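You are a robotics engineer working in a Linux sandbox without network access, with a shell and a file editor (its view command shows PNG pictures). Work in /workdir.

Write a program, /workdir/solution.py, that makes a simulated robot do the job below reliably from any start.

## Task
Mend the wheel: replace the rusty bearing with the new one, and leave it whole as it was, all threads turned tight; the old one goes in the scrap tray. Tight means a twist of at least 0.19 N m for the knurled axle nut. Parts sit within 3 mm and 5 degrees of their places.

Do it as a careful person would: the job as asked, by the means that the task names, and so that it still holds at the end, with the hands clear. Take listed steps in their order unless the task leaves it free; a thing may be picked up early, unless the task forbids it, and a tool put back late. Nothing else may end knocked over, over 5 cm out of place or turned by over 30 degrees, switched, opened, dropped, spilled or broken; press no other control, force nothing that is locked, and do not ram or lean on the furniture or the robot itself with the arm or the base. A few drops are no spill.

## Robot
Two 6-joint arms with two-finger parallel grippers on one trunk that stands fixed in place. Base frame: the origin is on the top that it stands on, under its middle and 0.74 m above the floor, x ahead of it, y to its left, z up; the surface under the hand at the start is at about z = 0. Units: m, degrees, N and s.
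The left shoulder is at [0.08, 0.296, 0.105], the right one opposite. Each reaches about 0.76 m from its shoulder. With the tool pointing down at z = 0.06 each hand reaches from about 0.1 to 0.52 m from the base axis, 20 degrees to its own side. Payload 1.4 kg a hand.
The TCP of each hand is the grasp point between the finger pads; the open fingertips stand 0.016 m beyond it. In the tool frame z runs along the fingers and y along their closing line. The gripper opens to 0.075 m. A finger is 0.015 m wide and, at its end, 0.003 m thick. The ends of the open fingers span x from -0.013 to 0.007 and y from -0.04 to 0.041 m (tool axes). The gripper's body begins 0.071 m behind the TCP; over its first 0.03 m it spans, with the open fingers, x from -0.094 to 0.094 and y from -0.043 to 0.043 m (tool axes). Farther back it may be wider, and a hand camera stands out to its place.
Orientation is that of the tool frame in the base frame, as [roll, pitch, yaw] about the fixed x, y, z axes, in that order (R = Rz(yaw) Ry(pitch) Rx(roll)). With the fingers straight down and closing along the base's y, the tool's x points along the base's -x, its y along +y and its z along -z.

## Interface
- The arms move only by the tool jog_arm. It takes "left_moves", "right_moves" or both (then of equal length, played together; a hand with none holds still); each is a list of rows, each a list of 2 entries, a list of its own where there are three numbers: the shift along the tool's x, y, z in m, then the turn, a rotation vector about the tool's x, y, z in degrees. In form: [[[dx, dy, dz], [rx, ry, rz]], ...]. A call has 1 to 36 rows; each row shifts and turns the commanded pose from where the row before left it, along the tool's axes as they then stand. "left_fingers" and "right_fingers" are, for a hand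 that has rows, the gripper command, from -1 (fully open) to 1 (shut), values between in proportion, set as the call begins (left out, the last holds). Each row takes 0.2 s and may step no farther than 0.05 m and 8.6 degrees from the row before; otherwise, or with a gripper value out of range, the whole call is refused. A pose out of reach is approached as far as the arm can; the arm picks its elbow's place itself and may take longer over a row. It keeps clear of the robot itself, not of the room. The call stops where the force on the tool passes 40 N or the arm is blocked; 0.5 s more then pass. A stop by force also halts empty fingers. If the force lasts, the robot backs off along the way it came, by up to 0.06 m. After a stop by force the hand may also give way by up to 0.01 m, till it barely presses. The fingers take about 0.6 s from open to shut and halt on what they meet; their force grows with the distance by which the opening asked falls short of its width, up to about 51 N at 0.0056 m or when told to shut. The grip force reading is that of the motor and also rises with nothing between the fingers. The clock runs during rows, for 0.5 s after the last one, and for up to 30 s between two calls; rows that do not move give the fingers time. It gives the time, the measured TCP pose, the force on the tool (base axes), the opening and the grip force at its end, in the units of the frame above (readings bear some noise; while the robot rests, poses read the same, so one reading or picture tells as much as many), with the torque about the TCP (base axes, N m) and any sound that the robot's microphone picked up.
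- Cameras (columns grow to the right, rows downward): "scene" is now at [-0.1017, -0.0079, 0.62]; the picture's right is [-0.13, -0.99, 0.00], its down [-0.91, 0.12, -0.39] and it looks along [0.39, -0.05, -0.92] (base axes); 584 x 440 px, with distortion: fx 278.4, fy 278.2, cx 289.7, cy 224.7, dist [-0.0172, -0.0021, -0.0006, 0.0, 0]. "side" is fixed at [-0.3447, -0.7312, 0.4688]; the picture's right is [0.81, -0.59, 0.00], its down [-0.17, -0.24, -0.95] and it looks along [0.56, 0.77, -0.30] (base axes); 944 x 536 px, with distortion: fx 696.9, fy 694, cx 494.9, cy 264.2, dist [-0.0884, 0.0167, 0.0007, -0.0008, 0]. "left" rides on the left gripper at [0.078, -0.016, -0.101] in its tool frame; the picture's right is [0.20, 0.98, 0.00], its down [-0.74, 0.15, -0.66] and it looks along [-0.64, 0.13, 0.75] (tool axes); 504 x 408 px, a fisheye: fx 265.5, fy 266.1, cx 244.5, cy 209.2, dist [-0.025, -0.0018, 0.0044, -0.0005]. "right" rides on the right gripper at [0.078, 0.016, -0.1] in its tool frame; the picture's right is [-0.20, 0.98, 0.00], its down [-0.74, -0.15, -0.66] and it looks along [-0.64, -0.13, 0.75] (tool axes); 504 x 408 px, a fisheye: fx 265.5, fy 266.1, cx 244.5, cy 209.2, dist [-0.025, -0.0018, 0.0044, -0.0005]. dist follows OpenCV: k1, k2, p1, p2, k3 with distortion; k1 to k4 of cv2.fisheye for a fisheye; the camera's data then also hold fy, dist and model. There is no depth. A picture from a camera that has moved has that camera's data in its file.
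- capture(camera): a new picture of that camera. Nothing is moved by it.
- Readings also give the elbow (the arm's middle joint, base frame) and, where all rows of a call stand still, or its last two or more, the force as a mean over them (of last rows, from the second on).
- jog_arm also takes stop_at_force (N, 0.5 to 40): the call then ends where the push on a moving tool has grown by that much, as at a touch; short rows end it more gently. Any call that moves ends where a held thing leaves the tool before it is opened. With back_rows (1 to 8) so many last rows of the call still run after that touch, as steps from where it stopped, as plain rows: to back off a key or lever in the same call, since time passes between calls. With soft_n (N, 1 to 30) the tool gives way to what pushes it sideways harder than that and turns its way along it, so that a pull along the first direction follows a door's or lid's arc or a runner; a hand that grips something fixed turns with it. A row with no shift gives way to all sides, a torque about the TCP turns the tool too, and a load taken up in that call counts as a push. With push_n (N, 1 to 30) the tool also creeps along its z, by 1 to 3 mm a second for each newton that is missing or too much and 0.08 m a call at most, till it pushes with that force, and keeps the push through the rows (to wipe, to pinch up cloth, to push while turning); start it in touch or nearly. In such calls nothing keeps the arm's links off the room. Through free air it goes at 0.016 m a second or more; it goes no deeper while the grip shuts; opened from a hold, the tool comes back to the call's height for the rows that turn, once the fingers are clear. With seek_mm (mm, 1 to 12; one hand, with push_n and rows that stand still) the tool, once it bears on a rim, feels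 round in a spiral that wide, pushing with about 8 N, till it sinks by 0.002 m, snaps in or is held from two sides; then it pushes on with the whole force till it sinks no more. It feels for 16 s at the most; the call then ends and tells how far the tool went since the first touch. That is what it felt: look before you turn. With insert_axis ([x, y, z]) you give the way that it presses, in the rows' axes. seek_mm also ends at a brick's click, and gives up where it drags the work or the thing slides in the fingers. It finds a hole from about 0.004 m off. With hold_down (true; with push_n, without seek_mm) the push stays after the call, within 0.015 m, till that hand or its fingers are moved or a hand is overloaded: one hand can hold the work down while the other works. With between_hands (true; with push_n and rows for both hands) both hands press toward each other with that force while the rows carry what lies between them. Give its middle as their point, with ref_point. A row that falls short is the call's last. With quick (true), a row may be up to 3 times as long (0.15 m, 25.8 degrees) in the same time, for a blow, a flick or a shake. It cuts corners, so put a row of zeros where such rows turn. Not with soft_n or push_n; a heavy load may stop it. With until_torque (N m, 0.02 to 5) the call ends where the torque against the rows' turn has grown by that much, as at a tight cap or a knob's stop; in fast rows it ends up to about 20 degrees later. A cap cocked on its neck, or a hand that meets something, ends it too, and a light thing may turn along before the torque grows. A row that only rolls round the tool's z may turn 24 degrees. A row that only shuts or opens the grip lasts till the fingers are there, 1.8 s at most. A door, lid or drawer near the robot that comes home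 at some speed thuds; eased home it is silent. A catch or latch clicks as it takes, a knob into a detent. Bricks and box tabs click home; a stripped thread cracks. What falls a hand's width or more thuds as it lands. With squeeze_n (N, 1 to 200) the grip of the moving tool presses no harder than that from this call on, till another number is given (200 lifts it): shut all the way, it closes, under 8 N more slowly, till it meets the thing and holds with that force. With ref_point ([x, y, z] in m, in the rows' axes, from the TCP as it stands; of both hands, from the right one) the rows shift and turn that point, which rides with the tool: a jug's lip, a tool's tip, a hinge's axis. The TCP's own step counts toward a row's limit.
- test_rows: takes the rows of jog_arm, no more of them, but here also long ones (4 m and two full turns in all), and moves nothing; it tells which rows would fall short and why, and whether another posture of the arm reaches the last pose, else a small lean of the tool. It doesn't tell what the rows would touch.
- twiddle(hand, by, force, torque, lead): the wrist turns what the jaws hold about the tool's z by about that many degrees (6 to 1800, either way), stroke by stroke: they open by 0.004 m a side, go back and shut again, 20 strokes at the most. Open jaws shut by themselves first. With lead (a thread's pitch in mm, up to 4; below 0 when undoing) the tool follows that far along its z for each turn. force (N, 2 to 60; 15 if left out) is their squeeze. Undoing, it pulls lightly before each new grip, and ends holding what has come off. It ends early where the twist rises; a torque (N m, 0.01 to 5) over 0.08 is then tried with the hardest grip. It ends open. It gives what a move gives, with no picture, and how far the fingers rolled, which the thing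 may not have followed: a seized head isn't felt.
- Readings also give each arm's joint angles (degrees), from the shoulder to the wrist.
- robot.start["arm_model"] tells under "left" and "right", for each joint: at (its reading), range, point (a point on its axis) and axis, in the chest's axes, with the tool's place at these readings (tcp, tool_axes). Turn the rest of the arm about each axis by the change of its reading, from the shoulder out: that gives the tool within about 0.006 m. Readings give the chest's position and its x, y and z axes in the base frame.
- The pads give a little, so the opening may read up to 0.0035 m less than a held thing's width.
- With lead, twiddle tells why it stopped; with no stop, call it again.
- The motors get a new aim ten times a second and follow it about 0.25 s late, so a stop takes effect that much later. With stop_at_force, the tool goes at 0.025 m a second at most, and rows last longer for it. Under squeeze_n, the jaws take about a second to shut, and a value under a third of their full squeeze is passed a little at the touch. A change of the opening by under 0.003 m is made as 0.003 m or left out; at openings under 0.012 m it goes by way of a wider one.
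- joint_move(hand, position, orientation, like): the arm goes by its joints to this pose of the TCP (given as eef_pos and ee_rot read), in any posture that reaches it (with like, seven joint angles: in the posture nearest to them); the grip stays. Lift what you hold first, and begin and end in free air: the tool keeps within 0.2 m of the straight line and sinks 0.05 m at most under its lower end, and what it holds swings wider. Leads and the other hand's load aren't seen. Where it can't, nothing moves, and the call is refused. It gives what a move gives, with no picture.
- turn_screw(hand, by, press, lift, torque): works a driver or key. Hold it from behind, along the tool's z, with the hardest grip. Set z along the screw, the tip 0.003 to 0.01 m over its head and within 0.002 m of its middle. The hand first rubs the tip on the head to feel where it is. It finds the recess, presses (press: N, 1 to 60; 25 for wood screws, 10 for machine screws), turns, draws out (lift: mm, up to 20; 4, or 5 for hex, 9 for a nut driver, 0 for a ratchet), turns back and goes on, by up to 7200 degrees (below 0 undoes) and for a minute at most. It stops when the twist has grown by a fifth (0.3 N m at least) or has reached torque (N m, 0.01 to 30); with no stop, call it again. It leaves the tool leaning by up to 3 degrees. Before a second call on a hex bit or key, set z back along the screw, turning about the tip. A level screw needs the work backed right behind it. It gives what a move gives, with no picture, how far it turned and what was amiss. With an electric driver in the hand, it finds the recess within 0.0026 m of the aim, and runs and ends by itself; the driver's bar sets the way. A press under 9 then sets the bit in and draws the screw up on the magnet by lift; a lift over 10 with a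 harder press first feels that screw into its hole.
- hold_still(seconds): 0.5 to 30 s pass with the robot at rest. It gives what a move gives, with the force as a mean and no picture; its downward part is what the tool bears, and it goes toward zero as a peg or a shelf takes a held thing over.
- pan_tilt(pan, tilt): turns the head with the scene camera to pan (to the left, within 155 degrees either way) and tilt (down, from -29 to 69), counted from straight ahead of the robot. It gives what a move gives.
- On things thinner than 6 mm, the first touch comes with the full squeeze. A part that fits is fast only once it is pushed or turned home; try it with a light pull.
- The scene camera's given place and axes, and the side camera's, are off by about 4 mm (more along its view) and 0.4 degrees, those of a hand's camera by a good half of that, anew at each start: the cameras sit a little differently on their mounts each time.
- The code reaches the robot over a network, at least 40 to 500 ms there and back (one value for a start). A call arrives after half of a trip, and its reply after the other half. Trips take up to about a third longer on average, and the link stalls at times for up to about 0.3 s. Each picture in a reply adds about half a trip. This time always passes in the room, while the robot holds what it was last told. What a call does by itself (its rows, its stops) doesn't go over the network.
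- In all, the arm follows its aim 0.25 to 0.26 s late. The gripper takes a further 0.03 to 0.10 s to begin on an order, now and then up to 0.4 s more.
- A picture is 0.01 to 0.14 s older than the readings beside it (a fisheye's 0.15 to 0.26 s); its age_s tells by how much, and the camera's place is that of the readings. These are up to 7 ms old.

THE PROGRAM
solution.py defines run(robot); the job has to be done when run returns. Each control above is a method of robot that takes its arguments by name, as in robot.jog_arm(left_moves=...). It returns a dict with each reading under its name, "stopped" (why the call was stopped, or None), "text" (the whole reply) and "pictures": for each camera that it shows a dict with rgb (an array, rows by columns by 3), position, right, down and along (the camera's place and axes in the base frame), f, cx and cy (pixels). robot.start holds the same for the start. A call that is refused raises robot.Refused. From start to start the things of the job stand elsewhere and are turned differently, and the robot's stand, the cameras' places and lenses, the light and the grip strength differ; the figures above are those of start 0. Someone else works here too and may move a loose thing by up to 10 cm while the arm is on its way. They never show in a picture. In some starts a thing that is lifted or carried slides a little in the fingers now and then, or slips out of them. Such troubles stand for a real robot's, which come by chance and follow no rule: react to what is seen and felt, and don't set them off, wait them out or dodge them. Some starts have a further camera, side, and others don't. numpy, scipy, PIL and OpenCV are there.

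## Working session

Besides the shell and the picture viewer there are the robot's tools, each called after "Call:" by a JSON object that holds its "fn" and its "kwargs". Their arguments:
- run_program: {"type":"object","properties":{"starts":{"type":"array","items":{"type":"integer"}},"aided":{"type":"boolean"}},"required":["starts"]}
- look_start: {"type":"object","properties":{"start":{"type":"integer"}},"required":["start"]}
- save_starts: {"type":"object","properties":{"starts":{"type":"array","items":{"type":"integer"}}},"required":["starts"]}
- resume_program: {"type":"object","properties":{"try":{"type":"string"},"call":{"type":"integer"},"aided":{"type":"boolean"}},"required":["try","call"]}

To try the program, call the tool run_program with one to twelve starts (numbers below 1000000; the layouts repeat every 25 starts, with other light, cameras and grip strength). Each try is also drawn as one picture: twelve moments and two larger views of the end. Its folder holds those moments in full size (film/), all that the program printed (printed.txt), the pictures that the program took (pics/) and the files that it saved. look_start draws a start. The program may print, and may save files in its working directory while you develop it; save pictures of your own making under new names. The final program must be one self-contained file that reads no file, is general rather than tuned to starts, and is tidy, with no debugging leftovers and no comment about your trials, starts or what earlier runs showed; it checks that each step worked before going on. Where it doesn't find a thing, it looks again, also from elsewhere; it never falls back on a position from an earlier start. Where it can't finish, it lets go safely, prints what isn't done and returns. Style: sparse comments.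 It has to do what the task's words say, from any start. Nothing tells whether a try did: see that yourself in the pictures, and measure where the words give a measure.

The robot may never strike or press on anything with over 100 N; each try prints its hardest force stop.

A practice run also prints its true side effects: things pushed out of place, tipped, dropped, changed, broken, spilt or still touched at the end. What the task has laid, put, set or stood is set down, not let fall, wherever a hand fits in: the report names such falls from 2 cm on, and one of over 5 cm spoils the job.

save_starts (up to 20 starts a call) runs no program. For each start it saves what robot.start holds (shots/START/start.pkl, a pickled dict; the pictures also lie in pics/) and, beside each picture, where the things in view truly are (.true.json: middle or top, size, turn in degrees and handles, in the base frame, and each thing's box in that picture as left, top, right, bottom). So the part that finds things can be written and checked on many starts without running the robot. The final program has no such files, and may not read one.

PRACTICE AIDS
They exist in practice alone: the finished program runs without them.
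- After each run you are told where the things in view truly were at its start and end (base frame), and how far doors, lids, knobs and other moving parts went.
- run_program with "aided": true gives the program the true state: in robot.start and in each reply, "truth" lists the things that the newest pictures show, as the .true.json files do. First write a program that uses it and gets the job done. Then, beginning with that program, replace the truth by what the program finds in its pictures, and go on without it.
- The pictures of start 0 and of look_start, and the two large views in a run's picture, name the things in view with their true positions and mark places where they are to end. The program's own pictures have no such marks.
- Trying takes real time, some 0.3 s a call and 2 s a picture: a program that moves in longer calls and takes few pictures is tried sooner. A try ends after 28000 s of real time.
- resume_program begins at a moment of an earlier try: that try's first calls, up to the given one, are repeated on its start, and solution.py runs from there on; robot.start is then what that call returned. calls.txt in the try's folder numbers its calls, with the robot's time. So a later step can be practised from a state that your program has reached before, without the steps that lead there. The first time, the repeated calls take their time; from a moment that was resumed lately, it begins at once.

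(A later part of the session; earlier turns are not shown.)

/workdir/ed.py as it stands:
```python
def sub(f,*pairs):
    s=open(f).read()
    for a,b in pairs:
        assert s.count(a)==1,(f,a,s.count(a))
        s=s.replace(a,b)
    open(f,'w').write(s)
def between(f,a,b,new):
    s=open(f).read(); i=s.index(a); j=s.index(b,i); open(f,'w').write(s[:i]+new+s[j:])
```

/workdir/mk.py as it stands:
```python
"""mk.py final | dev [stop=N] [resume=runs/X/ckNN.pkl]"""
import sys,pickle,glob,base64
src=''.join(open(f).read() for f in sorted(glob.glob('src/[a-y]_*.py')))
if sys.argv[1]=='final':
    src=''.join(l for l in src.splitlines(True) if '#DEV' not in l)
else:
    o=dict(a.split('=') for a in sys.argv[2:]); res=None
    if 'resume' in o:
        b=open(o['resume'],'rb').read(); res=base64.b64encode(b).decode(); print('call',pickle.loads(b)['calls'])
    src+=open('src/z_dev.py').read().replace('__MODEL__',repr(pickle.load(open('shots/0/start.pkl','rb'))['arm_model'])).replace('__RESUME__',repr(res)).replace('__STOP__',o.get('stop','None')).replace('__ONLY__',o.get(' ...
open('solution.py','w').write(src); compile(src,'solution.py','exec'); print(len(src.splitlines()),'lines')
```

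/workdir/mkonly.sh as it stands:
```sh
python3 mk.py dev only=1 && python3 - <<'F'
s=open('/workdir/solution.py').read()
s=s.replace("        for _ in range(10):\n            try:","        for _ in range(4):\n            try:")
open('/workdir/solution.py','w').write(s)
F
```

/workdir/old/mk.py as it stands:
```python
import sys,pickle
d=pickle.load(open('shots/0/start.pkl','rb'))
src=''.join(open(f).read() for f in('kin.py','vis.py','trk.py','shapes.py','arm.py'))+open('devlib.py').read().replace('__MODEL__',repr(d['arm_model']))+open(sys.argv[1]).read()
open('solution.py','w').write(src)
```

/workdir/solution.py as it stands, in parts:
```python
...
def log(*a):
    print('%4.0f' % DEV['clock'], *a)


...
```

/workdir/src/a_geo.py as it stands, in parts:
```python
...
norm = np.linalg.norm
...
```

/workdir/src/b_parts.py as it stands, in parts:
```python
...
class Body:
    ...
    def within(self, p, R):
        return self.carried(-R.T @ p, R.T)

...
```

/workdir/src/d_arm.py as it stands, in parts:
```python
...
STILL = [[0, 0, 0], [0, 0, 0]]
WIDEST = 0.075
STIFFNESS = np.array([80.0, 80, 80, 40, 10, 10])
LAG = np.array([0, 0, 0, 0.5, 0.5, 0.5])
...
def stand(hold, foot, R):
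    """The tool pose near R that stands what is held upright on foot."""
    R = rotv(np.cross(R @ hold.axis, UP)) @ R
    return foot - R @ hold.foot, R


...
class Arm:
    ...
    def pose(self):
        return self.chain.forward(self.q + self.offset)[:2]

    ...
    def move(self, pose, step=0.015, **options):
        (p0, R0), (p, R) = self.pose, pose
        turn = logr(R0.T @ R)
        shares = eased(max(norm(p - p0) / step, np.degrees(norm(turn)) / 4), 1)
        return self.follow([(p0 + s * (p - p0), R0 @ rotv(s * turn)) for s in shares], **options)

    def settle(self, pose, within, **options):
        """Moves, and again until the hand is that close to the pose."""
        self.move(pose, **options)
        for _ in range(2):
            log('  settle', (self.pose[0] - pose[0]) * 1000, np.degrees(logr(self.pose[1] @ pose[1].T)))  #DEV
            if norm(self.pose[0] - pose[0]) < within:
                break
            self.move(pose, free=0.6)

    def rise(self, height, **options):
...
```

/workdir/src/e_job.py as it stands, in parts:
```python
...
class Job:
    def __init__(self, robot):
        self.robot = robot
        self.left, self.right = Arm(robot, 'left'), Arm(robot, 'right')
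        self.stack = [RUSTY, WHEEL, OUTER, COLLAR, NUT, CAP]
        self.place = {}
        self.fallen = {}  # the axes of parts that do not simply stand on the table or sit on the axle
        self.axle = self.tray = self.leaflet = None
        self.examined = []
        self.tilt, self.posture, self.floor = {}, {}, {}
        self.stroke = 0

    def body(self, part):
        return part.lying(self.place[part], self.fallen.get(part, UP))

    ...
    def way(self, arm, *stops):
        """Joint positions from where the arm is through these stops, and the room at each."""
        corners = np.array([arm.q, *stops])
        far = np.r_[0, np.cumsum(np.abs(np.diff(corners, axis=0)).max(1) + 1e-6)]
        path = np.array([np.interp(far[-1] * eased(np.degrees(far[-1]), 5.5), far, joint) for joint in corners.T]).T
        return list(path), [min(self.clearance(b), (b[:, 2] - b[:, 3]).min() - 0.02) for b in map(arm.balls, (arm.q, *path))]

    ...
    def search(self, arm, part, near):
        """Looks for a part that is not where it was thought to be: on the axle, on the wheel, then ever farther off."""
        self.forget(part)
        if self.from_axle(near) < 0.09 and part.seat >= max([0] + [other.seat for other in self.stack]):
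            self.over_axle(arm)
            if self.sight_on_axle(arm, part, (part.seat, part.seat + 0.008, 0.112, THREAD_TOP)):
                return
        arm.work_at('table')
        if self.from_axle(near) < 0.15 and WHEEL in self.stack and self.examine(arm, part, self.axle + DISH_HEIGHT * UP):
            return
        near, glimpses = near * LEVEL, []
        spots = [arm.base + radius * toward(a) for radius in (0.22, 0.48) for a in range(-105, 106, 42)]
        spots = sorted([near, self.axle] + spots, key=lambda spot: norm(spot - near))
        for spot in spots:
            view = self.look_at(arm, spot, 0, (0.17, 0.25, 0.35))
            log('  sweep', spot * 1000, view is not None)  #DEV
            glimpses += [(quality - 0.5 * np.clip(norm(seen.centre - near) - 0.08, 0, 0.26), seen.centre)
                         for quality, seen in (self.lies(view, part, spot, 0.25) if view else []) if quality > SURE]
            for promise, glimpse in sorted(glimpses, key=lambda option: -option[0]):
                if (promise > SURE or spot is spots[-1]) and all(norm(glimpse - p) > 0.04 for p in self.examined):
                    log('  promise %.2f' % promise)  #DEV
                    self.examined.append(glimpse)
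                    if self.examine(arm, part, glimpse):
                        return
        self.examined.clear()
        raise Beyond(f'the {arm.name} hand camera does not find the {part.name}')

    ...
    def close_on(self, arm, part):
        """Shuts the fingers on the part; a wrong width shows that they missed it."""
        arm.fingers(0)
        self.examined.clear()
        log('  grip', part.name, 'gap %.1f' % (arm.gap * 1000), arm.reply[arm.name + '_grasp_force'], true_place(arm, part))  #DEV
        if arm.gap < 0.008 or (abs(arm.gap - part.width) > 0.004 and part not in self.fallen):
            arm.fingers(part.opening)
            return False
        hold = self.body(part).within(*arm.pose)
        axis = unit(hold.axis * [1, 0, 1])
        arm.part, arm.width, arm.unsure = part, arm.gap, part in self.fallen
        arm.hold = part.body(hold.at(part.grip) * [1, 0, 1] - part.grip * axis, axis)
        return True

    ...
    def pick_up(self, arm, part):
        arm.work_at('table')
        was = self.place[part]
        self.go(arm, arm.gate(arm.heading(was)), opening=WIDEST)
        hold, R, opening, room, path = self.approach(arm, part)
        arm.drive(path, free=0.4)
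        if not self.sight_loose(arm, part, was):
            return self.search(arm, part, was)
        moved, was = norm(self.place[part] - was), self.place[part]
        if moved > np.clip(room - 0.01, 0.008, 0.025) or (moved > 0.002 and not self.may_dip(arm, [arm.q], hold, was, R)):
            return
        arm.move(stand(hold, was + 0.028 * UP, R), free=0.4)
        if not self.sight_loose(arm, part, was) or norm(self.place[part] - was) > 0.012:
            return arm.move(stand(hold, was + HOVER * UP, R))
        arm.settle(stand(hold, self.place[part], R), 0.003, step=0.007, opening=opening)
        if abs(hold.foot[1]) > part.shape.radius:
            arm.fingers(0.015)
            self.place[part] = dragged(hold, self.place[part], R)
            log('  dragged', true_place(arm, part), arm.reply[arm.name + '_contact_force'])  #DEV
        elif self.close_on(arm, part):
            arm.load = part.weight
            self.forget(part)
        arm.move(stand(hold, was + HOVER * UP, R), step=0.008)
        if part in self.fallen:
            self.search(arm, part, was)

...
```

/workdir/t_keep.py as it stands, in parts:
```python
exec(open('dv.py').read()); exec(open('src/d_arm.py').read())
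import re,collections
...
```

Call:
{"fn": "run_program", "kwargs": {"starts": [18,43,5,30,193,55], "aided": true}}

```text
start 18: the program ran to its end; ended at 148 s after 293 calls; force stops 0; side effects: inner bearing is still touched; picture: runs/066_start18/film.png
truly, at the start (base frame, m): bearing middle [0.004, -0.213, 0.008], turned 171.0 degrees; sack truck wheel middle [0.165, 0.0, 0.071], turned -90.0 degrees; bearing middle [0.165, 0.0, 0.1], turned -90.0 degrees; spacer collar middle [0.165, 0.0, 0.113], turned -90.0 degrees; knurled axle nut middle [0.165, 0.0, 0.127], turned -90.0 degrees; hub cap middle [0.165, 0.0, 0.144], turned -90.0 degrees; scrap tray inside top [0.26, -0.27, 0.004], turned -90.0 degrees; scrap tray middle [0.26, -0.27, 0.018], turned -90.0 degrees; leaflet middle [0.367, 0.088, 0.133], turned -91.0 degrees; bolt keep middle [0.315, 0.7, 0.012], turned -86.0 degrees; deadbolt middle [0.665, -0.06, 0.01], turned -11.0 degrees; door key middle [0.429, 0.785, 0.042], turned -90.0 degrees
truly, at the end (base frame, m): bearing middle [0.163, -0.005, 0.161], turned -41.0 degrees; sack truck wheel middle [0.165, 0.0, 0.071], turned -90.0 degrees; bearing middle [0.165, 0.0, 0.1], turned -90.0 degrees; spacer collar middle [0.165, 0.0, 0.113], turned -90.0 degrees; knurled axle nut middle [0.165, 0.0, 0.127], turned -90.0 degrees; hub cap middle [0.165, 0.0, 0.144], turned -90.0 degrees; scrap tray inside top [0.26, -0.27, 0.004], turned -90.0 degrees; leaflet middle [0.367, 0.088, 0.133], turned -91.0 degrees; scrap tray middle [0.26, -0.27, 0.018], turned -90.0 degrees; bolt keep middle [0.315, 0.7, 0.012], turned -86.0 degrees; door key middle [0.429, 0.785, 0.042], turned -90.0 degrees; lock cover middle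 [0.305, 0.84, 0.007], turned -90.0 degrees
The wheel is mended.

start 43: the program ran to its end; ended at 281 s after 329 calls; force stops 0; side effects: inner bearing is still touched; picture: runs/066_start43/film.png
truly, at the start (base frame, m): bearing middle [0.004, -0.213, 0.008], turned 171.0 degrees; sack truck wheel middle [0.165, 0.0, 0.071], turned -90.0 degrees; bearing middle [0.165, 0.0, 0.1], turned -90.0 degrees; spacer collar middle [0.165, 0.0, 0.113], turned -90.0 degrees; knurled axle nut middle [0.165, 0.0, 0.127], turned -90.0 degrees; hub cap middle [0.165, 0.0, 0.144], turned -90.0 degrees; scrap tray inside top [0.26, -0.27, 0.004], turned -90.0 degrees; scrap tray middle [0.26, -0.27, 0.018], turned -90.0 degrees; leaflet middle [0.367, 0.089, 0.133], turned -91.0 degrees; bolt keep middle [0.315, 0.7, 0.012], turned -86.0 degrees; deadbolt middle [0.665, -0.06, 0.01], turned -11.0 degrees; door key middle [0.429, 0.785, 0.042], turned -90.0 degrees
truly, at the end (base frame, m): bearing middle [0.164, -0.005, 0.164], turned -41.0 degrees; sack truck wheel middle [0.165, 0.0, 0.071], turned -90.0 degrees; bearing middle [0.165, 0.0, 0.1], turned -90.0 degrees; spacer collar middle [0.165, 0.0, 0.113], turned -90.0 degrees; knurled axle nut middle [0.165, 0.0, 0.127], turned -90.0 degrees; hub cap middle [0.165, 0.0, 0.144], turned -90.0 degrees; scrap tray inside top [0.26, -0.27, 0.004], turned -90.0 degrees; leaflet middle [0.367, 0.089, 0.133], turned -91.0 degrees; scrap tray middle [0.26, -0.27, 0.018], turned -90.0 degrees; bolt keep middle [0.315, 0.7, 0.012], turned -86.0 degrees; door key middle [0.429, 0.785, 0.042], turned -90.0 degrees; lock cover middle [0.305, 0.84, 0.007], turned -90.0 degrees
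new bearing: the right arm fell short
The wheel is mended.

start 5: the program ran to its end; ended at 124 s after 136 calls; force stops 0; side effects: inner bearing is still touched; picture: runs/066_start5/film.png
truly, at the start (base frame, m): bearing middle [0.161, -0.194, 0.008], turned -138.0 degrees; sack truck wheel middle [0.165, 0.05, 0.071], turned -90.0 degrees; bearing middle [0.165, 0.05, 0.1], turned -90.0 degrees; spacer collar middle [0.165, 0.05, 0.113], turned -90.0 degrees; knurled axle nut middle [0.165, 0.05, 0.127], turned -90.0 degrees; hub cap middle [0.165, 0.05, 0.144], turned -90.0 degrees; scrap tray inside top [0.26, -0.22, 0.004], turned -90.0 degrees; leaflet middle [0.39, 0.139, 0.133], turned -95.0 degrees; scrap tray middle [0.26, -0.22, 0.018], turned -90.0 degrees; deadbolt middle [0.665, -0.01, 0.01], turned -11.0 degrees
truly, at the end (base frame, m): bearing middle [0.168, 0.046, 0.164], turned -102.0 degrees; sack truck wheel middle [0.165, 0.05, 0.071], turned -90.0 degrees; bearing middle [0.165, 0.05, 0.1], turned -90.0 degrees; spacer collar middle [0.165, 0.05, 0.113], turned -90.0 degrees; knurled axle nut middle [0.165, 0.05, 0.127], turned -90.0 degrees; hub cap middle [0.165, 0.05, 0.144], turned -90.0 degrees; scrap tray inside top [0.26, -0.22, 0.004], turned -90.0 degrees; leaflet middle [0.39, 0.139, 0.133], turned -95.0 degrees; scrap tray middle [0.26, -0.22, 0.018], turned -90.0 degrees; bolt keep middle [0.315, 0.75, 0.012], turned -86.0 degrees
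The wheel is mended.

start 30: the program ran to its end; ended at 295 s after 309 calls; force stops 0; side effects: scrap tray was pushed out of place; picture: runs/066_start30/film.png
truly, at the start (base frame, m): bearing middle [0.161, -0.194, 0.008], turned -138.0 degrees; sack truck wheel middle [0.165, 0.05, 0.071], turned -90.0 degrees; bearing middle [0.165, 0.05, 0.1], turned -90.0 degrees; spacer collar middle [0.165, 0.05, 0.113], turned -90.0 degrees; knurled axle nut middle [0.165, 0.05, 0.127], turned -90.0 degrees; hub cap middle [0.165, 0.05, 0.144], turned -90.0 degrees; scrap tray inside top [0.26, -0.22, 0.004], turned -90.0 degrees; leaflet middle [0.39, 0.139, 0.133], turned -95.0 degrees; scrap tray middle [0.26, -0.22, 0.018], turned -90.0 degrees; deadbolt middle [0.665, -0.01, 0.01], turned -11.0 degrees
truly, at the end (base frame, m): bearing middle [0.121, -0.305, 0.008], turned -152.0 degrees; sack truck wheel middle [0.165, 0.05, 0.071], turned -90.0 degrees; bearing middle [0.165, 0.05, 0.1], turned -90.0 degrees; spacer collar middle [0.165, 0.05, 0.113], turned -90.0 degrees; knurled axle nut middle [0.165, 0.05, 0.127], turned -90.0 degrees; hub cap middle [0.367, 0.461, 0.009], turned 1.0 degrees; scrap tray inside top [0.191, -0.199, 0.004], turned -86.0 degrees; scrap tray middle [0.191, -0.199, 0.018], turned -86.0 degrees; bolt keep middle [0.315, 0.75, 0.012], turned -86.0 degrees; leaflet middle [0.39, 0.139, 0.133], turned -95.0 degrees; way bar (green end pushed in: it drives in; red: o middle [0.514, 0.813, 0.108], slid to 0.005 (shut -0.005, open 0.005); door key middle [0.429, 0.835, 0.042], turned -90.0 degrees; electric cross screwdriver shaft middle [0.52, 0.813, 0.055], turned to -0.0 degrees (shut 0.0, open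 360.0); electric cross screwdriver middle [0.519, 0.813, 0.159], turned -90.0 degrees; tool block middle [0.52, 0.855, 0.035], turned -90.0 degrees; square spindle middle [0.425, 0.88, 0.033], turned -90.0 degrees
truly, parts that move: way bar (green end pushed in: it drives in; red: o slides from -5 (shut) to 5 (open) mm: 5 at the start, 5 to 5 on the way, 5 at the end; electric cross screwdriver shaft turns from 0 (shut) to 360 (open) degrees: -0 at the start, -0 to -0 on the way, -0 at the end
^^^^^^^^^^^
  File "solution.py", line 1632, in shift
    self.uncover(part)
    ~~~~~~~~~~~~^^^^^^
  File "solution.py", line 1641, in uncover
    self.shift(self.left, other, self.park)
    ~~~~~~~~~~^^^^^^^^^^^^^^^^^^^^^^^^^^^^^
  File "solution.py", line 1635, in shift
    raise Trouble(f'the {part.name} could not be put in its place')
<run_path>.Trouble: the cap could not be put in its place

start 193: the program ran to its end; ended at 260 s after 215 calls; force stops 0; side effects: inner bearing is still touched; picture: runs/066_start193/film.png
truly, at the start (base frame, m): bearing middle [0.004, -0.213, 0.008], turned 171.0 degrees; sack truck wheel middle [0.165, 0.0, 0.071], turned -90.0 degrees; bearing middle [0.165, 0.0, 0.1], turned -90.0 degrees; spacer collar middle [0.165, 0.0, 0.113], turned -90.0 degrees; knurled axle nut middle [0.165, 0.0, 0.127], turned -90.0 degrees; hub cap middle [0.165, 0.0, 0.144], turned -90.0 degrees; scrap tray inside top [0.26, -0.27, 0.004], turned -90.0 degrees; scrap tray middle [0.26, -0.27, 0.018], turned -90.0 degrees; leaflet middle [0.367, 0.089, 0.133], turned -91.0 degrees; bolt keep middle [0.315, 0.7, 0.012], turned -86.0 degrees; deadbolt middle [0.665, -0.06, 0.01], turned -11.0 degrees; door key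 middle [0.429, 0.785, 0.042], turned -90.0 degrees
truly, at the end (base frame, m): bearing middle [0.164, -0.006, 0.166], turned -42.0 degrees; sack truck wheel middle [0.165, 0.0, 0.071], turned -90.0 degrees; bearing middle [0.165, 0.0, 0.1], turned -90.0 degrees; spacer collar middle [0.165, 0.0, 0.113], turned -90.0 degrees; knurled axle nut middle [0.165, 0.0, 0.127], turned -90.0 degrees; hub cap middle [0.165, 0.0, 0.144], turned -90.0 degrees; scrap tray inside top [0.26, -0.27, 0.004], turned -90.0 degrees; leaflet middle [0.367, 0.089, 0.133], turned -91.0 degrees; scrap tray middle [0.26, -0.27, 0.018], turned -90.0 degrees; bolt keep middle [0.315, 0.7, 0.012], turned -86.0 degrees; door key middle [0.429, 0.785, 0.042], turned -90.0 degrees; lock cover middle [0.305, 0.84, 0.007], turned -90.0 degrees
new bearing: the right arm fell short
The wheel is mended.

start 55: the program ran to its end; ended at 121 s after 134 calls; force stops 0; side effects: inner bearing is still touched; picture: runs/066_start55/film.png
truly, at the start (base frame, m): bearing middle [0.161, -0.194, 0.008], turned -138.0 degrees; sack truck wheel middle [0.165, 0.05, 0.071], turned -90.0 degrees; bearing middle [0.165, 0.05, 0.1], turned -90.0 degrees; spacer collar middle [0.165, 0.05, 0.113], turned -90.0 degrees; knurled axle nut middle [0.165, 0.05, 0.127], turned -90.0 degrees; hub cap middle [0.165, 0.05, 0.144], turned -90.0 degrees; scrap tray inside top [0.26, -0.22, 0.004], turned -90.0 degrees; leaflet middle [0.39, 0.139, 0.133], turned -95.0 degrees; scrap tray middle [0.26, -0.22, 0.018], turned -90.0 degrees; deadbolt middle [0.665, -0.01, 0.01], turned -11.0 degrees
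truly, at the end (base frame, m): bearing middle [0.169, 0.047, 0.167], turned -93.0 degrees; sack truck wheel middle [0.165, 0.05, 0.071], turned -90.0 degrees; bearing middle [0.165, 0.05, 0.1], turned -90.0 degrees; spacer collar middle [0.165, 0.05, 0.113], turned -90.0 degrees; knurled axle nut middle [0.165, 0.05, 0.127], turned -90.0 degrees; hub cap middle [0.165, 0.05, 0.144], turned -90.0 degrees; scrap tray inside top [0.26, -0.22, 0.004], turned -90.0 degrees; leaflet middle [0.39, 0.139, 0.133], turned -95.0 degrees; scrap tray middle [0.26, -0.22, 0.018], turned -90.0 degrees; bolt keep middle [0.315, 0.75, 0.012], turned -86.0 degrees
The wheel is mended.
```

```bash
cd /workdir; grep -v "route\|settle\|fit base\| lie \|  try\|camera\|fit axle" runs/066_start30/log.txt | cut -c1-170 | head -60; for s in 43 193; do echo == $s;  grep -v "route\|settle\|fit base\| lie \|  try\|camera\|fit axle" runs/066_start$s/log.txt | cut -c1-170 | tail -n +5 | head -40; done
```

```text
   0 === step 0 finding the parts call 0 real 0
  16   tray 0.77 [ 266. -216.    0.] 90
  16 survey [166.  52.   0.] (array([ 0.3, -0.2,  0. ]), 90) (array([0.3, 0.1, 0. ]), -4) [ 0.2 -0.2  0. ]
  16 postures {'left': 13, 'right': -25} 85
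  46 postures {'left': 15, 'right': -25} 75
  50   approach [ 168. -192.    0.] [ 0.8  0.8 -0.8  0.3  2.   0.4]
  50   chose tilt -5 yaw -40 aside 0 room 10 passing 43 grade 11
  63   fit new bearing q=0.92 [-5.6 -1.9  1.1] [0.4 0.5] pic 11
  66   fit new bearing q=0.91 [  1.2 -84.5  -0.1] [0.2 0.6] pic 12
  71   approach [ 164.  -277.4    0. ] [ 0.8  0.6 -0.6 -0.1  1.9  0.7]
  71   chose tilt -25 yaw -30 aside 0 room 4 passing 31 grade 9
  76   fit new bearing q=0.99 [-2.3 -2.5 -1. ] [0.1 0.3] pic 13
  78   fit new bearing q=0.95 [ 0.3 -0.6  0.2] [0.1 0.3] pic 14
  86   grip new bearing gap 0.0 39.2 TRUE [ 161 -277    0] t0 y-146
  93   approach [ 161.9 -280.1    0. ] [ 0.8  0.6 -0.7  0.1  1.8  0.6]
  93   chose tilt -25 yaw -30 aside 0 room 4 passing 29 grade 9
  98   fit new bearing q=0.96 [-0.3  0.2 -0.5] [-0.2  0.4] pic 16
 100   fit new bearing q=0.93 [-0.1 -0.   0. ] [ 0.1 -0.1] pic 17
 108   grip new bearing gap 0.0 42.3 TRUE [ 157 -279    0] t0 y-153
 115   approach [ 161.5 -279.8    0. ] [ 0.8  0.6 -0.7  0.1  1.8  0.5]
 115   chose tilt -25 yaw -30 aside 0 room 4 passing 29 grade 9
 120   fit new bearing q=0.96 [-4.3 -2.  -0.1] [-0.2  0.2] pic 19
 123   fit new bearing q=0.96 [ 0.3 -0.3 -0.1] [0.  0.2] pic 20
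 131   grip new bearing gap 0.0 38.7 TRUE [ 121 -305    0] t0 y-152
 138   approach [ 157.4 -282.     0. ] [ 0.8  0.6 -0.7  0.1  1.8  0.5]
 138   chose tilt -25 yaw -30 aside -8 room 4 passing 26 grade 9
 145   fit new bearing q=0.95 [-36.1 -25.6   0.7] [0.1 0.6] pic 22
 148   approach [ 122.3 -307.4    0. ] [ 0.8  0.6 -0.7 -0.   1.6  0.2]
new bearing: the right hand cannot get to the new bearing
 160   approach [ 122.3 -307.4    0. ] [ 3.4 -0.6  0.5 -2.   2.8 -0.2]
new bearing: the left hand cannot get to the new bearing
 177   on axle cap q=0.89 [ -0.1   0.2 133.9] seat 135.0 lean 0.2
 184   grip cap gap 28.7 54.5 TRUE [165  50 135] t0 y-90
 186   !! heard: pop gap 28.7
 186   fit hold q=0.94 [-0.9  0.3  2. ] [0.3 0.3] pic 27
 193   fit hold q=0.67 [-1.4 -0.   1.5] [0.  0.5] pic 28
 200   set down [385.8 453.5  -2.4] depth 0.009 TRUE [368 464   1] t2 y2
 204   fit cap q=0.96 [-3.   1.8 -1.6] [-0.   0.1] pic 30
 208   approach [383.5 455.7   0. ] [ 3.4 -0.8  0.4 -2.   2.8 -0.2]
 208   chose tilt 15 yaw 0 aside 0 room 29 passing 15 grade 13
 212   fit cap q=0.94 [ 0.5 -0.  -0.3] [-0.2  0.5] pic 31
 214   fit cap q=0.94 [ 0.4 -0.7 -0.1] [-0.2  0.1] pic 32
 219   grip cap gap 29.0 55.2 TRUE [367 465   0] t0 y2
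 222   fit hold q=0.72 [-1.   0.1  0.4] [-1.3 -0.5] pic 34
 224   fit hold q=0.72 [ 0.1 -0.3  0. ] [-0.6 -0.7] pic 35
 230   set down [386.6 452.6  -0.6] depth 0.009 TRUE [369 462   0] t1 y2
 235   fit cap q=1.00 [-3.   2.   0.9] [-0.2 -0. ] pic 37
 239   approach [383.1 454.4   0. ] [ 3.4 -0.8  0.4 -1.9  2.9 -0.3]
 239   chose tilt 15 yaw 0 aside 0 room 28 passing 13 grade 13
 243   fit cap q=0.93 [ 1.   0.2 -1. ] [-0.   0.3] pic 38
 246   fit cap q=0.96 [ 0.1 -0.9 -0. ] [ 0.2 -0. ] pic 39
 250   grip cap gap 28.7 55.0 TRUE [368 465   0] t2 y2
 253   fit hold q=0.66 [-1.1 -0.1  0.2] [-1.1 -0.2] pic 41
 255   fit hold q=0.70 [-0.4  0.5  0.4] [-1.   0.1] pic 42
 262   set down [387.1 452.7  -0.6] depth 0.009 TRUE [369 462   0] t2 y1
 266   fit cap q=1.00 [-3.1  2.4  0.9] [ 0.  -0.4] pic 44
 270   approach [383.6 454.8   0. ] [ 3.4 -0.8  0.4 -2.   2.9 -0.3]
 270   chose tilt 15 yaw 0 aside 0 room 29 passing 14 grade 13
 275   fit cap q=0.92 [ 0.9 -0.9 -0.7] [-0.2  0.3] pic 45
 277   fit cap q=0.95 [ 0.7 -2.  -0.4] [ 0.8 -0.1] pic 46
== 43
  57 postures {'left': 13, 'right': -25} 85
  62   approach [   6. -216.    0.] [ 1.9 -0.7 -0.2 -1.1  1.2 -1.8]
  62   chose tilt -25 yaw 90 aside 55 room 41 passing 31 grade 8
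 124   fit new bearing q=0.99 [12.8  3.2  6.4] [-0.   0.1] pic 11
 134   approach [  18.8 -215.     0. ] [ 1.9 -0.7  1.  -2.4  1.  -0.8]
 134   chose tilt -25 yaw 100 aside 55 room 33 passing 26 grade 5
 173   fit new bearing q=0.98 [ 0.4  0.1 -0. ] [ 0.1 -0.2] pic 12
 176   fit new bearing q=0.94 [-0.7 -0.2  0.7] [ 0.4 -0. ] pic 13
 184   dragged TRUE [   3 -196    2] t6 y167 [-0.7, -4.2, 9.8]
 198   approach [   4.4 -195.     0. ] [ 1.9 -0.6  1.1 -2.4  1.  -0.8]
 198   chose tilt -31 yaw 50 aside 0 room 33 passing 26 grade 13
 213   fit new bearing q=0.84 [13.4 -6.2  0.2] [-0.1  0. ] pic 15
 223   approach [  17.5 -201.     0. ] [ 1.9 -0.5  1.  -2.5  1.  -0.8]
 223   chose tilt -31 yaw 40 aside 0 room 21 passing 26 grade 10
 252   fit new bearing q=0.89 [-0.3 -1.5 -0.4] [ 0.2 -0. ] pic 16
 255   fit new bearing q=0.92 [-1.  -0.1  0.5] [0. 0.] pic 17
 259   grip new bearing gap 40.0 57.2 TRUE [   2 -198    0] t0 y166
 261   !! right hand out of reach, approached as far as the arm can: row 4 (row 4: the arm would meet the robot's body; short by 0.008 m and 0.0 degrees) gap 40.0
new bearing: the right arm fell short
 279   fit hold q=0.77 [-0.2 -0.1 -1.4] [-0.3  0.2] pic 19
 279 HOLDING TRUE [164  -5 156] t1 y-41
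The wheel is mended.
== 193
  61 postures {'left': 13, 'right': -25} 85
  66   approach [  -4. -220.    0.] [ 3.  -1.2  0.3 -1.   1.1 -2.3]
  66   chose tilt -35 yaw 40 aside 0 room 23 passing 21 grade 10
 100   fit new bearing q=0.72 [22.1  4.7  5.6] [ 0.  -0.2] pic 11
 110   approach [  16.1 -215.8    0. ] [ 3.1 -0.9  0.8 -2.3  0.7 -2.1]
 110   chose tilt -25 yaw 110 aside 55 room 29 passing 27 grade 5
 160   fit new bearing q=0.98 [-0.1  2.1  1.6] [-0.1 -0.2] pic 12
 163   fit new bearing q=0.95 [-0.7  0.3  0.4] [ 0.1 -0.6] pic 13
 171   dragged TRUE [   1 -194    0] t0 y166 [0.0, -3.5, 8.9]
 186   approach [  -2. -198.    0.] [ 3.1 -1.1  1.2 -2.4  0.5 -1.8]
 186   chose tilt -31 yaw 50 aside 0 room 33 passing 29 grade 13
 204   fit new bearing q=0.70 [14.9 -2.1 -0.5] [-0.   0.1] pic 15
 214   approach [  13.1 -200.1    0. ] [ 3.1 -1.2  1.2 -2.3  0.6 -1.7]
 214   chose tilt -31 yaw 40 aside 0 room 24 passing 28 grade 13
 229   fit new bearing q=0.88 [-0.4 -1.9  0.5] [-0.   0.1] pic 16
 232   fit new bearing q=0.86 [-0.7  0.4  1.8] [0.  0.1] pic 17
 237   grip new bearing gap 40.1 57.3 TRUE [   0 -196    0] t0 y166
 240   !! right hand out of reach, approached as far as the arm can: row 4 (row 4: the arm would meet the robot's body; short by 0.005 m and 0.0 degrees) gap 40.1
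new bearing: the right arm fell short
 258   fit hold q=0.80 [-0.  -0.2 -1.1] [-0.2  0.4] pic 19
 258 HOLDING TRUE [164  -6 158] t1 y-42
The wheel is mended.
```

View /workdir/runs/066_start30/film.png

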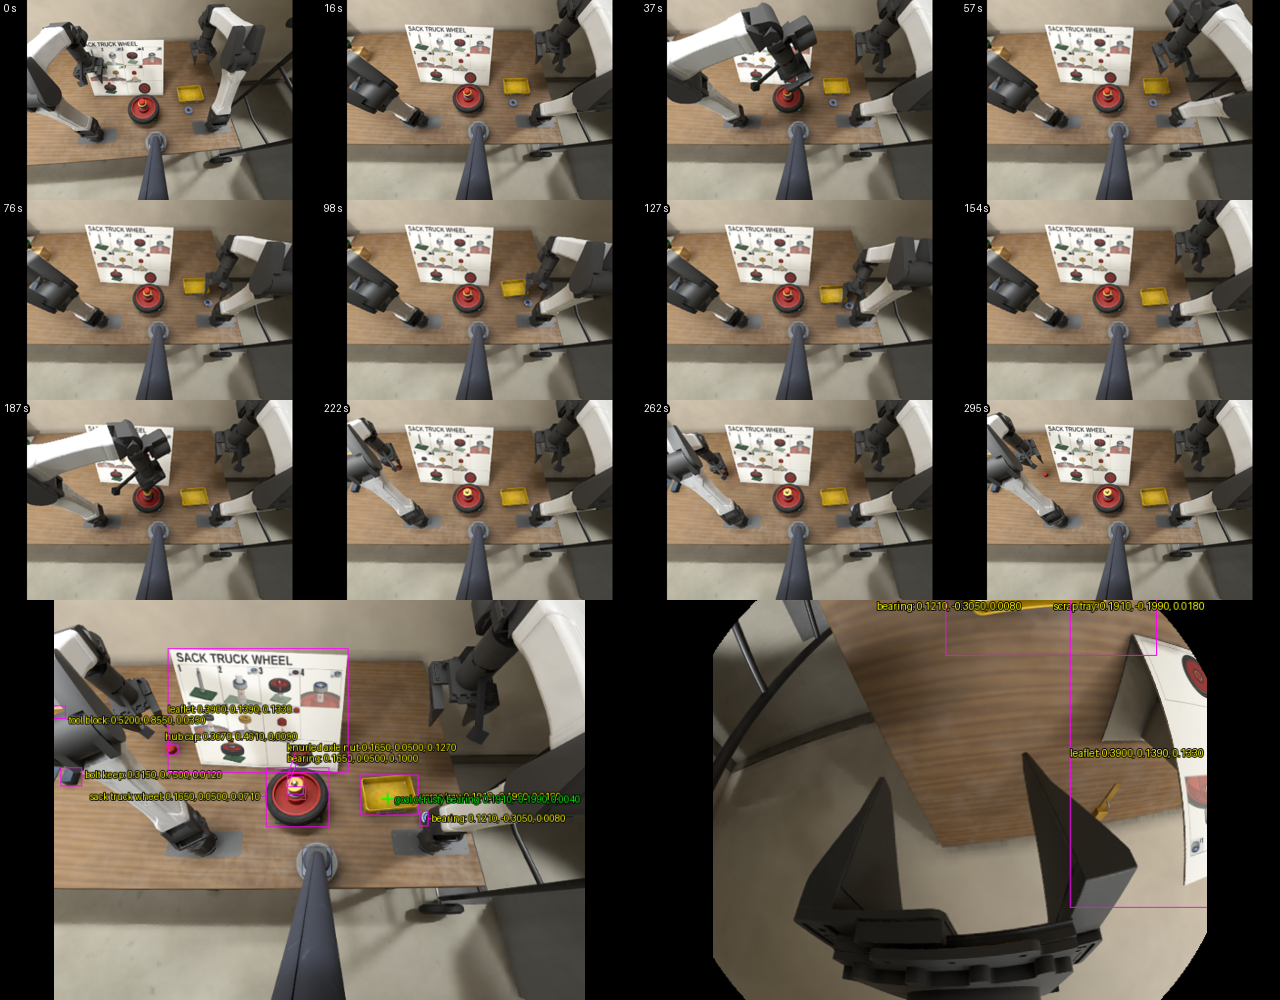

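```bash
cd /workdir; awk '$1>=70 && $1<=132' runs/066_start30/log.txt | grep -v "route" | cut -c1-150 | head -50; echo; for f in runs/053_*/log.txt runs/05[2459]_*/log.txt runs/06[0-5]*/log.txt; do grep -B1 "  grip " $f | grep settle; done | sed 's/.*settle \[//; s/\].*//' | awk '{z=$3; if (z>2.5 || z<-2.5) print}' | sort -k3 -n | tail -20
```

```text
  71   approach [ 164.  -277.4    0. ] [ 0.8  0.6 -0.6 -0.1  1.9  0.7]
  71   try tilt -25 yaw -30 aside 0 room 4 passing 31 grade 9 
  71   chose tilt -25 yaw -30 aside 0 room 4 passing 31 grade 9
  76   fit new bearing q=0.99 [-2.3 -2.5 -1. ] [0.1 0.3] pic 13
  78   fit new bearing q=0.95 [ 0.3 -0.6  0.2] [0.1 0.3] pic 14
  80   settle [-6.   3.4 14.8] [ 2.3  2.  -0.3]
  82   settle [-12.6   3.9  15.5] [2.  3.3 0. ]
  86   grip new bearing gap 0.0 39.2 TRUE [ 161 -277    0] t0 y-146
  93   approach [ 161.9 -280.1    0. ] [ 0.8  0.6 -0.7  0.1  1.8  0.6]
  93   try tilt -25 yaw -80 aside 0 room 7 passing 1 grade 0 8 rows every row is in reach
  93   try tilt -25 yaw -80 aside 0 room 7 passing 1 grade 0 
  93   try tilt -25 yaw -30 aside 0 room 4 passing 29 grade 9 
  93   chose tilt -25 yaw -30 aside 0 room 4 passing 29 grade 9
  98   fit new bearing q=0.96 [-0.3  0.2 -0.5] [-0.2  0.4] pic 16
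 100   fit new bearing q=0.93 [-0.1 -0.   0. ] [ 0.1 -0.1] pic 17
 103   settle [-10.9   7.8  19.5] [ 3.6  3.3 -0.7]
 105   settle [-11.7   8.6  19.5] [ 3.6  3.6 -0.8]
 108   grip new bearing gap 0.0 42.3 TRUE [ 157 -279    0] t0 y-153
 115   approach [ 161.5 -279.8    0. ] [ 0.8  0.6 -0.7  0.1  1.8  0.5]
 115   try tilt -25 yaw -80 aside 0 room 6 passing 1 grade 0 8 rows every row is in reach
 115   try tilt -25 yaw -80 aside 0 room 6 passing 1 grade 0 
 115   try tilt -25 yaw -30 aside 0 room 4 passing 29 grade 9 
 115   chose tilt -25 yaw -30 aside 0 room 4 passing 29 grade 9
 120   fit new bearing q=0.96 [-4.3 -2.  -0.1] [-0.2  0.2] pic 19
 123   fit new bearing q=0.96 [ 0.3 -0.3 -0.1] [0.  0.2] pic 20
 125   settle [-19.9  16.2  27.6] [ 5.1  6.8 -2. ]
 127   settle [-20.8  16.   27.4] [ 5.1  7.2 -2.5]
 131   grip new bearing gap 0.0 38.7 TRUE [ 121 -305    0] t0 y-152

 2.6 -1.3  2.6
-1.4 -1.1  2.8
 4.1 -1.9  3.5
 4.3 -1.1  3.7
 3.6 -0.7  4. 
0.  1.8 9.7
```

```bash
cd /workdir; grep -n "worth = \|helps\|room > " old/src_053/e_job.py; grep -n "worth = \|helps\|room > " src/e_job.py; grep -B12 "settle \[0.  1.8 9.7" runs/05*/log.txt runs/06*/log.txt | cut -c1-160 | tail -14; grep -l "chose.*room [0-9] \|chose.*room -" runs/0[56]*/log.txt | while read f; do echo $f; grep -A8 "chose.*room [0-9] \|chose.*room -" $f | grep "chose\|settle\|grip\|dragged" | cut -c1-110| head -6; done | head -90
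```

```text
147:                worth = 4 * (room > 0.01) + (0 if drags or room < 0.002 else 2 if self.askew(arm, held) else 4)
148:                helps = not drags or self.room_at(dragged(hold, foot, R), part) > self.room_at(foot, part) + 0.018
149:                if helps and room > (-0.004 if part in self.fallen else 0.002):
156:                worth = 4 * (room > 0.01) + (-1 if drags or room < 0.002 else 2 if self.askew(arm, held) else 4)
157:                helps = not drags or self.room_at(dragged(hold, foot, R), part) > self.room_at(foot, part) + 0.018
158:                if helps and room > (-0.004 if part in self.fallen else 0.002):
444:                if room > -0.035 and score > best[0]:
runs/054_start128/log.txt- 866    lie 0.67 0.28 score 0.47 lean 35 to 148 [230.1  73.1   3.8] [-1.2 -3.  -3. ]
runs/054_start128/log.txt- 866    lie 0.65 0.66 score 0.54 lean 4 to 178 [228.9  74.1   5.4] [-1.4 -2.7  0.9]
runs/054_start128/log.txt- 866    lie 0.64 0.32 score 0.44 lean 26 to -171 [229.9  75.4   4.4] [-1.5 -1.8 -1.9]
runs/054_start128/log.txt- 866    lie 0.54 0.18 score 0.35 lean 64 to -163 [231.4  79.3  12.2] [ 3.2  1.6 -0.1]
runs/054_start128/log.txt- 866   fit nut q=0.84 [-0.8  0.6  0.2] [ 1.3 -0.2] pic 173
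runs/054_start128/log.txt- 866 route left [231.2 214.2 215.4] vias 0 room 36
runs/054_start128/log.txt- 876   approach [229.7  77.2   0. ] [ 3.2 -0.5 -0.2 -0.4  1.5 -1.3]
runs/054_start128/log.txt- 876   try tilt 25 yaw -70 aside 0 room 3 passing 22 grade 9 
runs/054_start128/log.txt- 876   chose tilt 25 yaw -70 aside 0 room 3 passing 22 grade 9
runs/054_start128/log.txt- 883   fit nut q=0.83 [-4.  -6.  -1.1] [ 1.3 -0.1] pic 174
runs/054_start128/log.txt- 885   fit nut q=0.96 [0.3 0.6 2.1] [-0.9 -1.2] pic 175
runs/054_start128/log.txt- 888   settle [0.2 1.5 9.8] [0.  0.2 0.1]
runs/054_start128/log.txt: 889   settle [0.  1.8 9.7] [0.  0.2 0.3]
runs/052_start21/log.txt
 734   chose tilt 45 yaw -20 aside 0 room 5 passing 18 grade 7
 749   settle [-0.3 -0.1  0.5] [ 0.2  0.1 -0. ]
 751   grip new bearing gap 40.6 58.2 TRUE [131 -29   8] t0 y169
runs/054_start126/log.txt
 630   chose tilt -25 yaw 100 aside 0 room 5 passing 35 grade 9
 640   settle [ 0.5 -0.2 -0.3] [ 0.  -0.3 -0.1]
 642   grip outer bearing gap 41.6 56.8 TRUE [198  68  90] t138 y-58
runs/054_start128/log.txt
 876   chose tilt 25 yaw -70 aside 0 room 3 passing 22 grade 9
 888   settle [0.2 1.5 9.8] [0.  0.2 0.1]
 889   settle [0.  1.8 9.7] [0.  0.2 0.3]
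 892   grip nut gap 0.0 46.2 TRUE [204  79   2] t9 y-148
 901   chose tilt -15 yaw 120 aside 0 room 4 passing 4 grade 6
 943   chose tilt 45 yaw -60 aside 0 room 4 passing 6 grade 6
runs/054_start130/log.txt
 838   chose tilt 15 yaw 30 aside 0 room 5 passing 31 grade 9
 850   settle [-0.8  0.8 -0.7] [0.  0.1 0.1]
 851   grip outer bearing gap 41.0 54.6 TRUE [263 160   0] t0 y-60
 952   chose tilt 15 yaw -80 aside 0 room -2 passing 30 grade 5
 964   settle [0.1 0.5 0.1] [-0.1  0.1  0.2]
 966   grip collar gap 30.5 54.8 TRUE [199  76  81] t145 y-40
runs/054_start132/log.txt
1669   chose tilt -19 yaw -20 aside 8 room 8 passing 49 grade 7
1802   chose tilt -25 yaw -40 aside 0 room 4 passing 18 grade 7
runs/054_start141/log.txt
1000   chose tilt -5 yaw 110 aside 0 room 5 passing 7 grade 6
1012   settle [-0.4 -0.8  0.7] [ 0.1  0.1 -0.2]
1013   grip nut gap 38.9 51.6 TRUE [243 128   0] t0 y-76
runs/054_start144/log.txt
 756   chose tilt 21 yaw 50 aside 8 room -4 passing 53 grade 5
 765   settle [1.8 0.1 1.2] [ 0.1 -0.4  0. ]
 766   grip collar gap 0.0 45.5 TRUE [198 109  85] t112 y-56
 799   chose tilt 21 yaw 40 aside 0 room -4 passing 50 grade 5
 807   settle [ 3.3 -2.7  3.4] [-0.9 -1.2  0.2]
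 808   settle [ 4.1 -1.9  3.5] [-0.9 -0.9  0.4]
runs/055_start144/log.txt
 750   chose tilt -5 yaw 90 aside 0 room 4 passing 24 grade 7
 760   settle [-0.5 -0.8 -0.6] [-0.   0.  -0.1]
 761   grip collar gap 30.8 58.3 TRUE [193 121  85] t112 y-38
runs/061_start132/log.txt
 958   chose tilt 15 yaw -30 aside 0 room 2 passing 49 grade 7
runs/065_start156/log.txt
 612   chose tilt -5 yaw 20 aside 0 room -1 passing 39 grade 4
 619   chose tilt 5 yaw 20 aside 0 room 1 passing 46 grade 4
 628   settle [0.2 0.2 0. ] [-0.  -0.1  0.1]
 630   grip wheel gap 53.6 49.7 TRUE [130 145  23] t20 y-91
runs/066_start30/log.txt
  71   chose tilt -25 yaw -30 aside 0 room 4 passing 31 grade 9
  80   settle [-6.   3.4 14.8] [ 2.3  2.  -0.3]
  82   settle [-12.6   3.9  15.5] [2.  3.3 0. ]
  86   grip new bearing gap 0.0 39.2 TRUE [ 161 -277    0] t0 y-146
  93   chose tilt -25 yaw -30 aside 0 room 4 passing 29 grade 9
 103   settle [-10.9   7.8  19.5] [ 3.6  3.3 -0.7]
```

```bash
cd /workdir; python3 - <<'E'
from ed import sub, between
sub('src/d_arm.py',
 ('''        """Moves, and again until the hand is that close to the pose."""
''','''        """Moves, and again until the hand is that close to the pose; returns False if something is in the way."""
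'''),
 ('''            if norm(self.pose[0] - pose[0]) < within:
                break
            self.move(pose, free=0.6)
''','''            if within < norm(self.pose[0] - pose[0]) < BLOCKED:
                self.move(pose, free=0.6)
        return norm(self.pose[0] - pose[0]) < BLOCKED
'''),
 ("WIDEST = 0.075\n","WIDEST, BLOCKED = 0.075, 0.009\n"))
sub('src/e_job.py',
 ("        self.examined = []\n","        self.examined, self.tried = [], []  # places looked at and grips tried since the last good grip\n"),
 ("""                helps = not drags""","""                worth -= 2 * sum(dragging == drags and R[:, 1] @ line > 0.85 for dragging, line in self.tried)
                helps = not drags"""),
 ("""        self.examined.clear()
        log('  grip'""","""        log('  grip'"""),
 ("""        hold = self.body(part).within(*arm.pose)
""","""        self.examined, self.tried = [], []
        hold = self.body(part).within(*arm.pose)
"""),
 ("""        arm.settle(stand(hold, self.place[part], R), 0.003, step=0.007, opening=opening)
        if abs(hold.foot[1]) > part.shape.radius:
""","""        reached = arm.settle(stand(hold, self.place[part], R), 0.003, step=0.007, opening=opening)
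        drags = abs(hold.foot[1]) > part.shape.radius
        self.tried.append((drags, R[:, 1]))
        if reached and drags:
"""),
 ("        elif self.close_on(arm, part):\n","        elif reached and self.close_on(arm, part):\n"))
E
grep -h settle runs/05[3-9]*/log.txt runs/06[0-5]*/log.txt | sed 's/.*settle \[//; s/\].*//' | awk '{d=sqrt($1*$1+$2*$2+$3*$3); h[int(d)]++} END{for(k=0;k<30;k++) if (h[k]) print k,h[k]}'; grep -h -B3 dragged runs/0[456]*/log.txt | grep "settle\|dragged" | cut -c1-90 | tail -20
```

```text
0 220
1 281
2 63
3 12
4 5
5 6
6 2
7 10
9 2
1185   settle [-0.5  0.6  7.3] [ 0.8 -0.3 -0.2]
1188   dragged TRUE [271 271   0] t0 y-27 [-0.9, -1.4, 1.2]
1216   settle [-0.5  1.4  7.2] [ 0.9 -0.4 -0.2]
1217   settle [-0.8  1.4  6.9] [ 0.8 -0.2 -0.2]
1220   dragged TRUE [271 272   0] t0 y-27 [-1.0, 0.0, 3.8]
1248   settle [0.2 1.5 7.1] [ 1.  -0.4 -0.2]
1249   settle [-0.1  1.3  6.7] [ 0.8 -0.3 -0.1]
1252   dragged TRUE [270 272   0] t0 y-27 [-0.3, -1.1, 2.6]
1285   settle [0.  1.  7.4] [ 1.  -0.4 -0.1]
1286   settle [-0.3  0.9  7. ] [ 0.8 -0.2 -0.1]
1289   dragged TRUE [268 274   0] t0 y-22 [-0.6, -1.1, 2.1]
  75   settle [2.  2.  8.7] [ 0.8 -1.3  0.7]
  76   settle [2.1 1.6 8.3] [ 0.6 -1.2  0.5]
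  78   dragged TRUE [   2 -196    0] t0 y169 [-1.3, -2.1, 10.5]
 166   settle [-0.2  2.1  8.7] [ 1.  -0.8  0.8]
 168   settle [0.2 1.9 8.2] [ 0.8 -0.8  0.5]
 171   dragged TRUE [   1 -194    0] t0 y166 [0.0, -3.5, 8.9]
 179   settle [-0.4  2.2  8.8] [ 0.7 -0.5  0.8]
 181   settle [-0.1  2.   8.4] [ 0.7 -0.5  0.7]
 184   dragged TRUE [   3 -196    2] t6 y167 [-0.7, -4.2, 9.8]
```

```bash
cd /workdir; python3 - <<'E'
from ed import sub, between
sub('src/d_arm.py',
 ('''close to the pose; returns False if something is in the way."""''','''close to the pose or proves blocked; returns how far off it ends."""'''),
 ("        return norm(self.pose[0] - pose[0]) < BLOCKED\n","        return norm(self.pose[0] - pose[0])\n"))
sub('src/e_job.py',
 ("        reached = arm.settle(","        off = arm.settle("),
 ("        if reached and drags:\n","        if drags and off < BLOCKED + 0.006:\n"),
 ("        elif reached and self.close_on(arm, part):\n","        elif off < BLOCKED and self.close_on(arm, part):\n"))
E
sh mkonly.sh
```

```text
1828 lines
```

Call:
{"fn": "run_program", "kwargs": {"starts": [30], "aided": true}}

```text
start 30: the program ran to its end; ended at 119 s after 150 calls; force stops 0; side effects: inner bearing is still touched; picture: runs/067_start30/film.png
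truly, at the start (base frame, m): bearing middle [0.161, -0.194, 0.008], turned -138.0 degrees; sack truck wheel middle [0.165, 0.05, 0.071], turned -90.0 degrees; bearing middle [0.165, 0.05, 0.1], turned -90.0 degrees; spacer collar middle [0.165, 0.05, 0.113], turned -90.0 degrees; knurled axle nut middle [0.165, 0.05, 0.127], turned -90.0 degrees; hub cap middle [0.165, 0.05, 0.144], turned -90.0 degrees; scrap tray inside top [0.26, -0.22, 0.004], turned -90.0 degrees; leaflet middle [0.39, 0.139, 0.133], turned -95.0 degrees; scrap tray middle [0.26, -0.22, 0.018], turned -90.0 degrees; deadbolt middle [0.665, -0.01, 0.01], turned -11.0 degrees
truly, at the end (base frame, m): bearing middle [0.167, 0.047, 0.161], turned -94.0 degrees; sack truck wheel middle [0.165, 0.05, 0.071], turned -90.0 degrees; bearing middle [0.165, 0.05, 0.1], turned -90.0 degrees; spacer collar middle [0.165, 0.05, 0.113], turned -90.0 degrees; knurled axle nut middle [0.165, 0.05, 0.127], turned -90.0 degrees; hub cap middle [0.165, 0.05, 0.144], turned -90.0 degrees; scrap tray inside top [0.26, -0.22, 0.004], turned -90.0 degrees; leaflet middle [0.39, 0.139, 0.133], turned -95.0 degrees; scrap tray middle [0.26, -0.22, 0.018], turned -90.0 degrees; bolt keep middle [0.315, 0.75, 0.012], turned -86.0 degrees
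The wheel is mended.
```

```bash
cd /workdir; awk '$2>=62 && $2<=72' runs/066_start30/calls.txt | head -20; python3 mk.py dev only=1
```

```text
112 63.3 s jog_arm
113 63.4 s capture
114 63.6 s test_rows
115 65.6 s jog_arm
116 65.7 s capture
117 67.9 s jog_arm
118 68.0 s test_rows
119 70.6 s jog_arm
1828 lines
```

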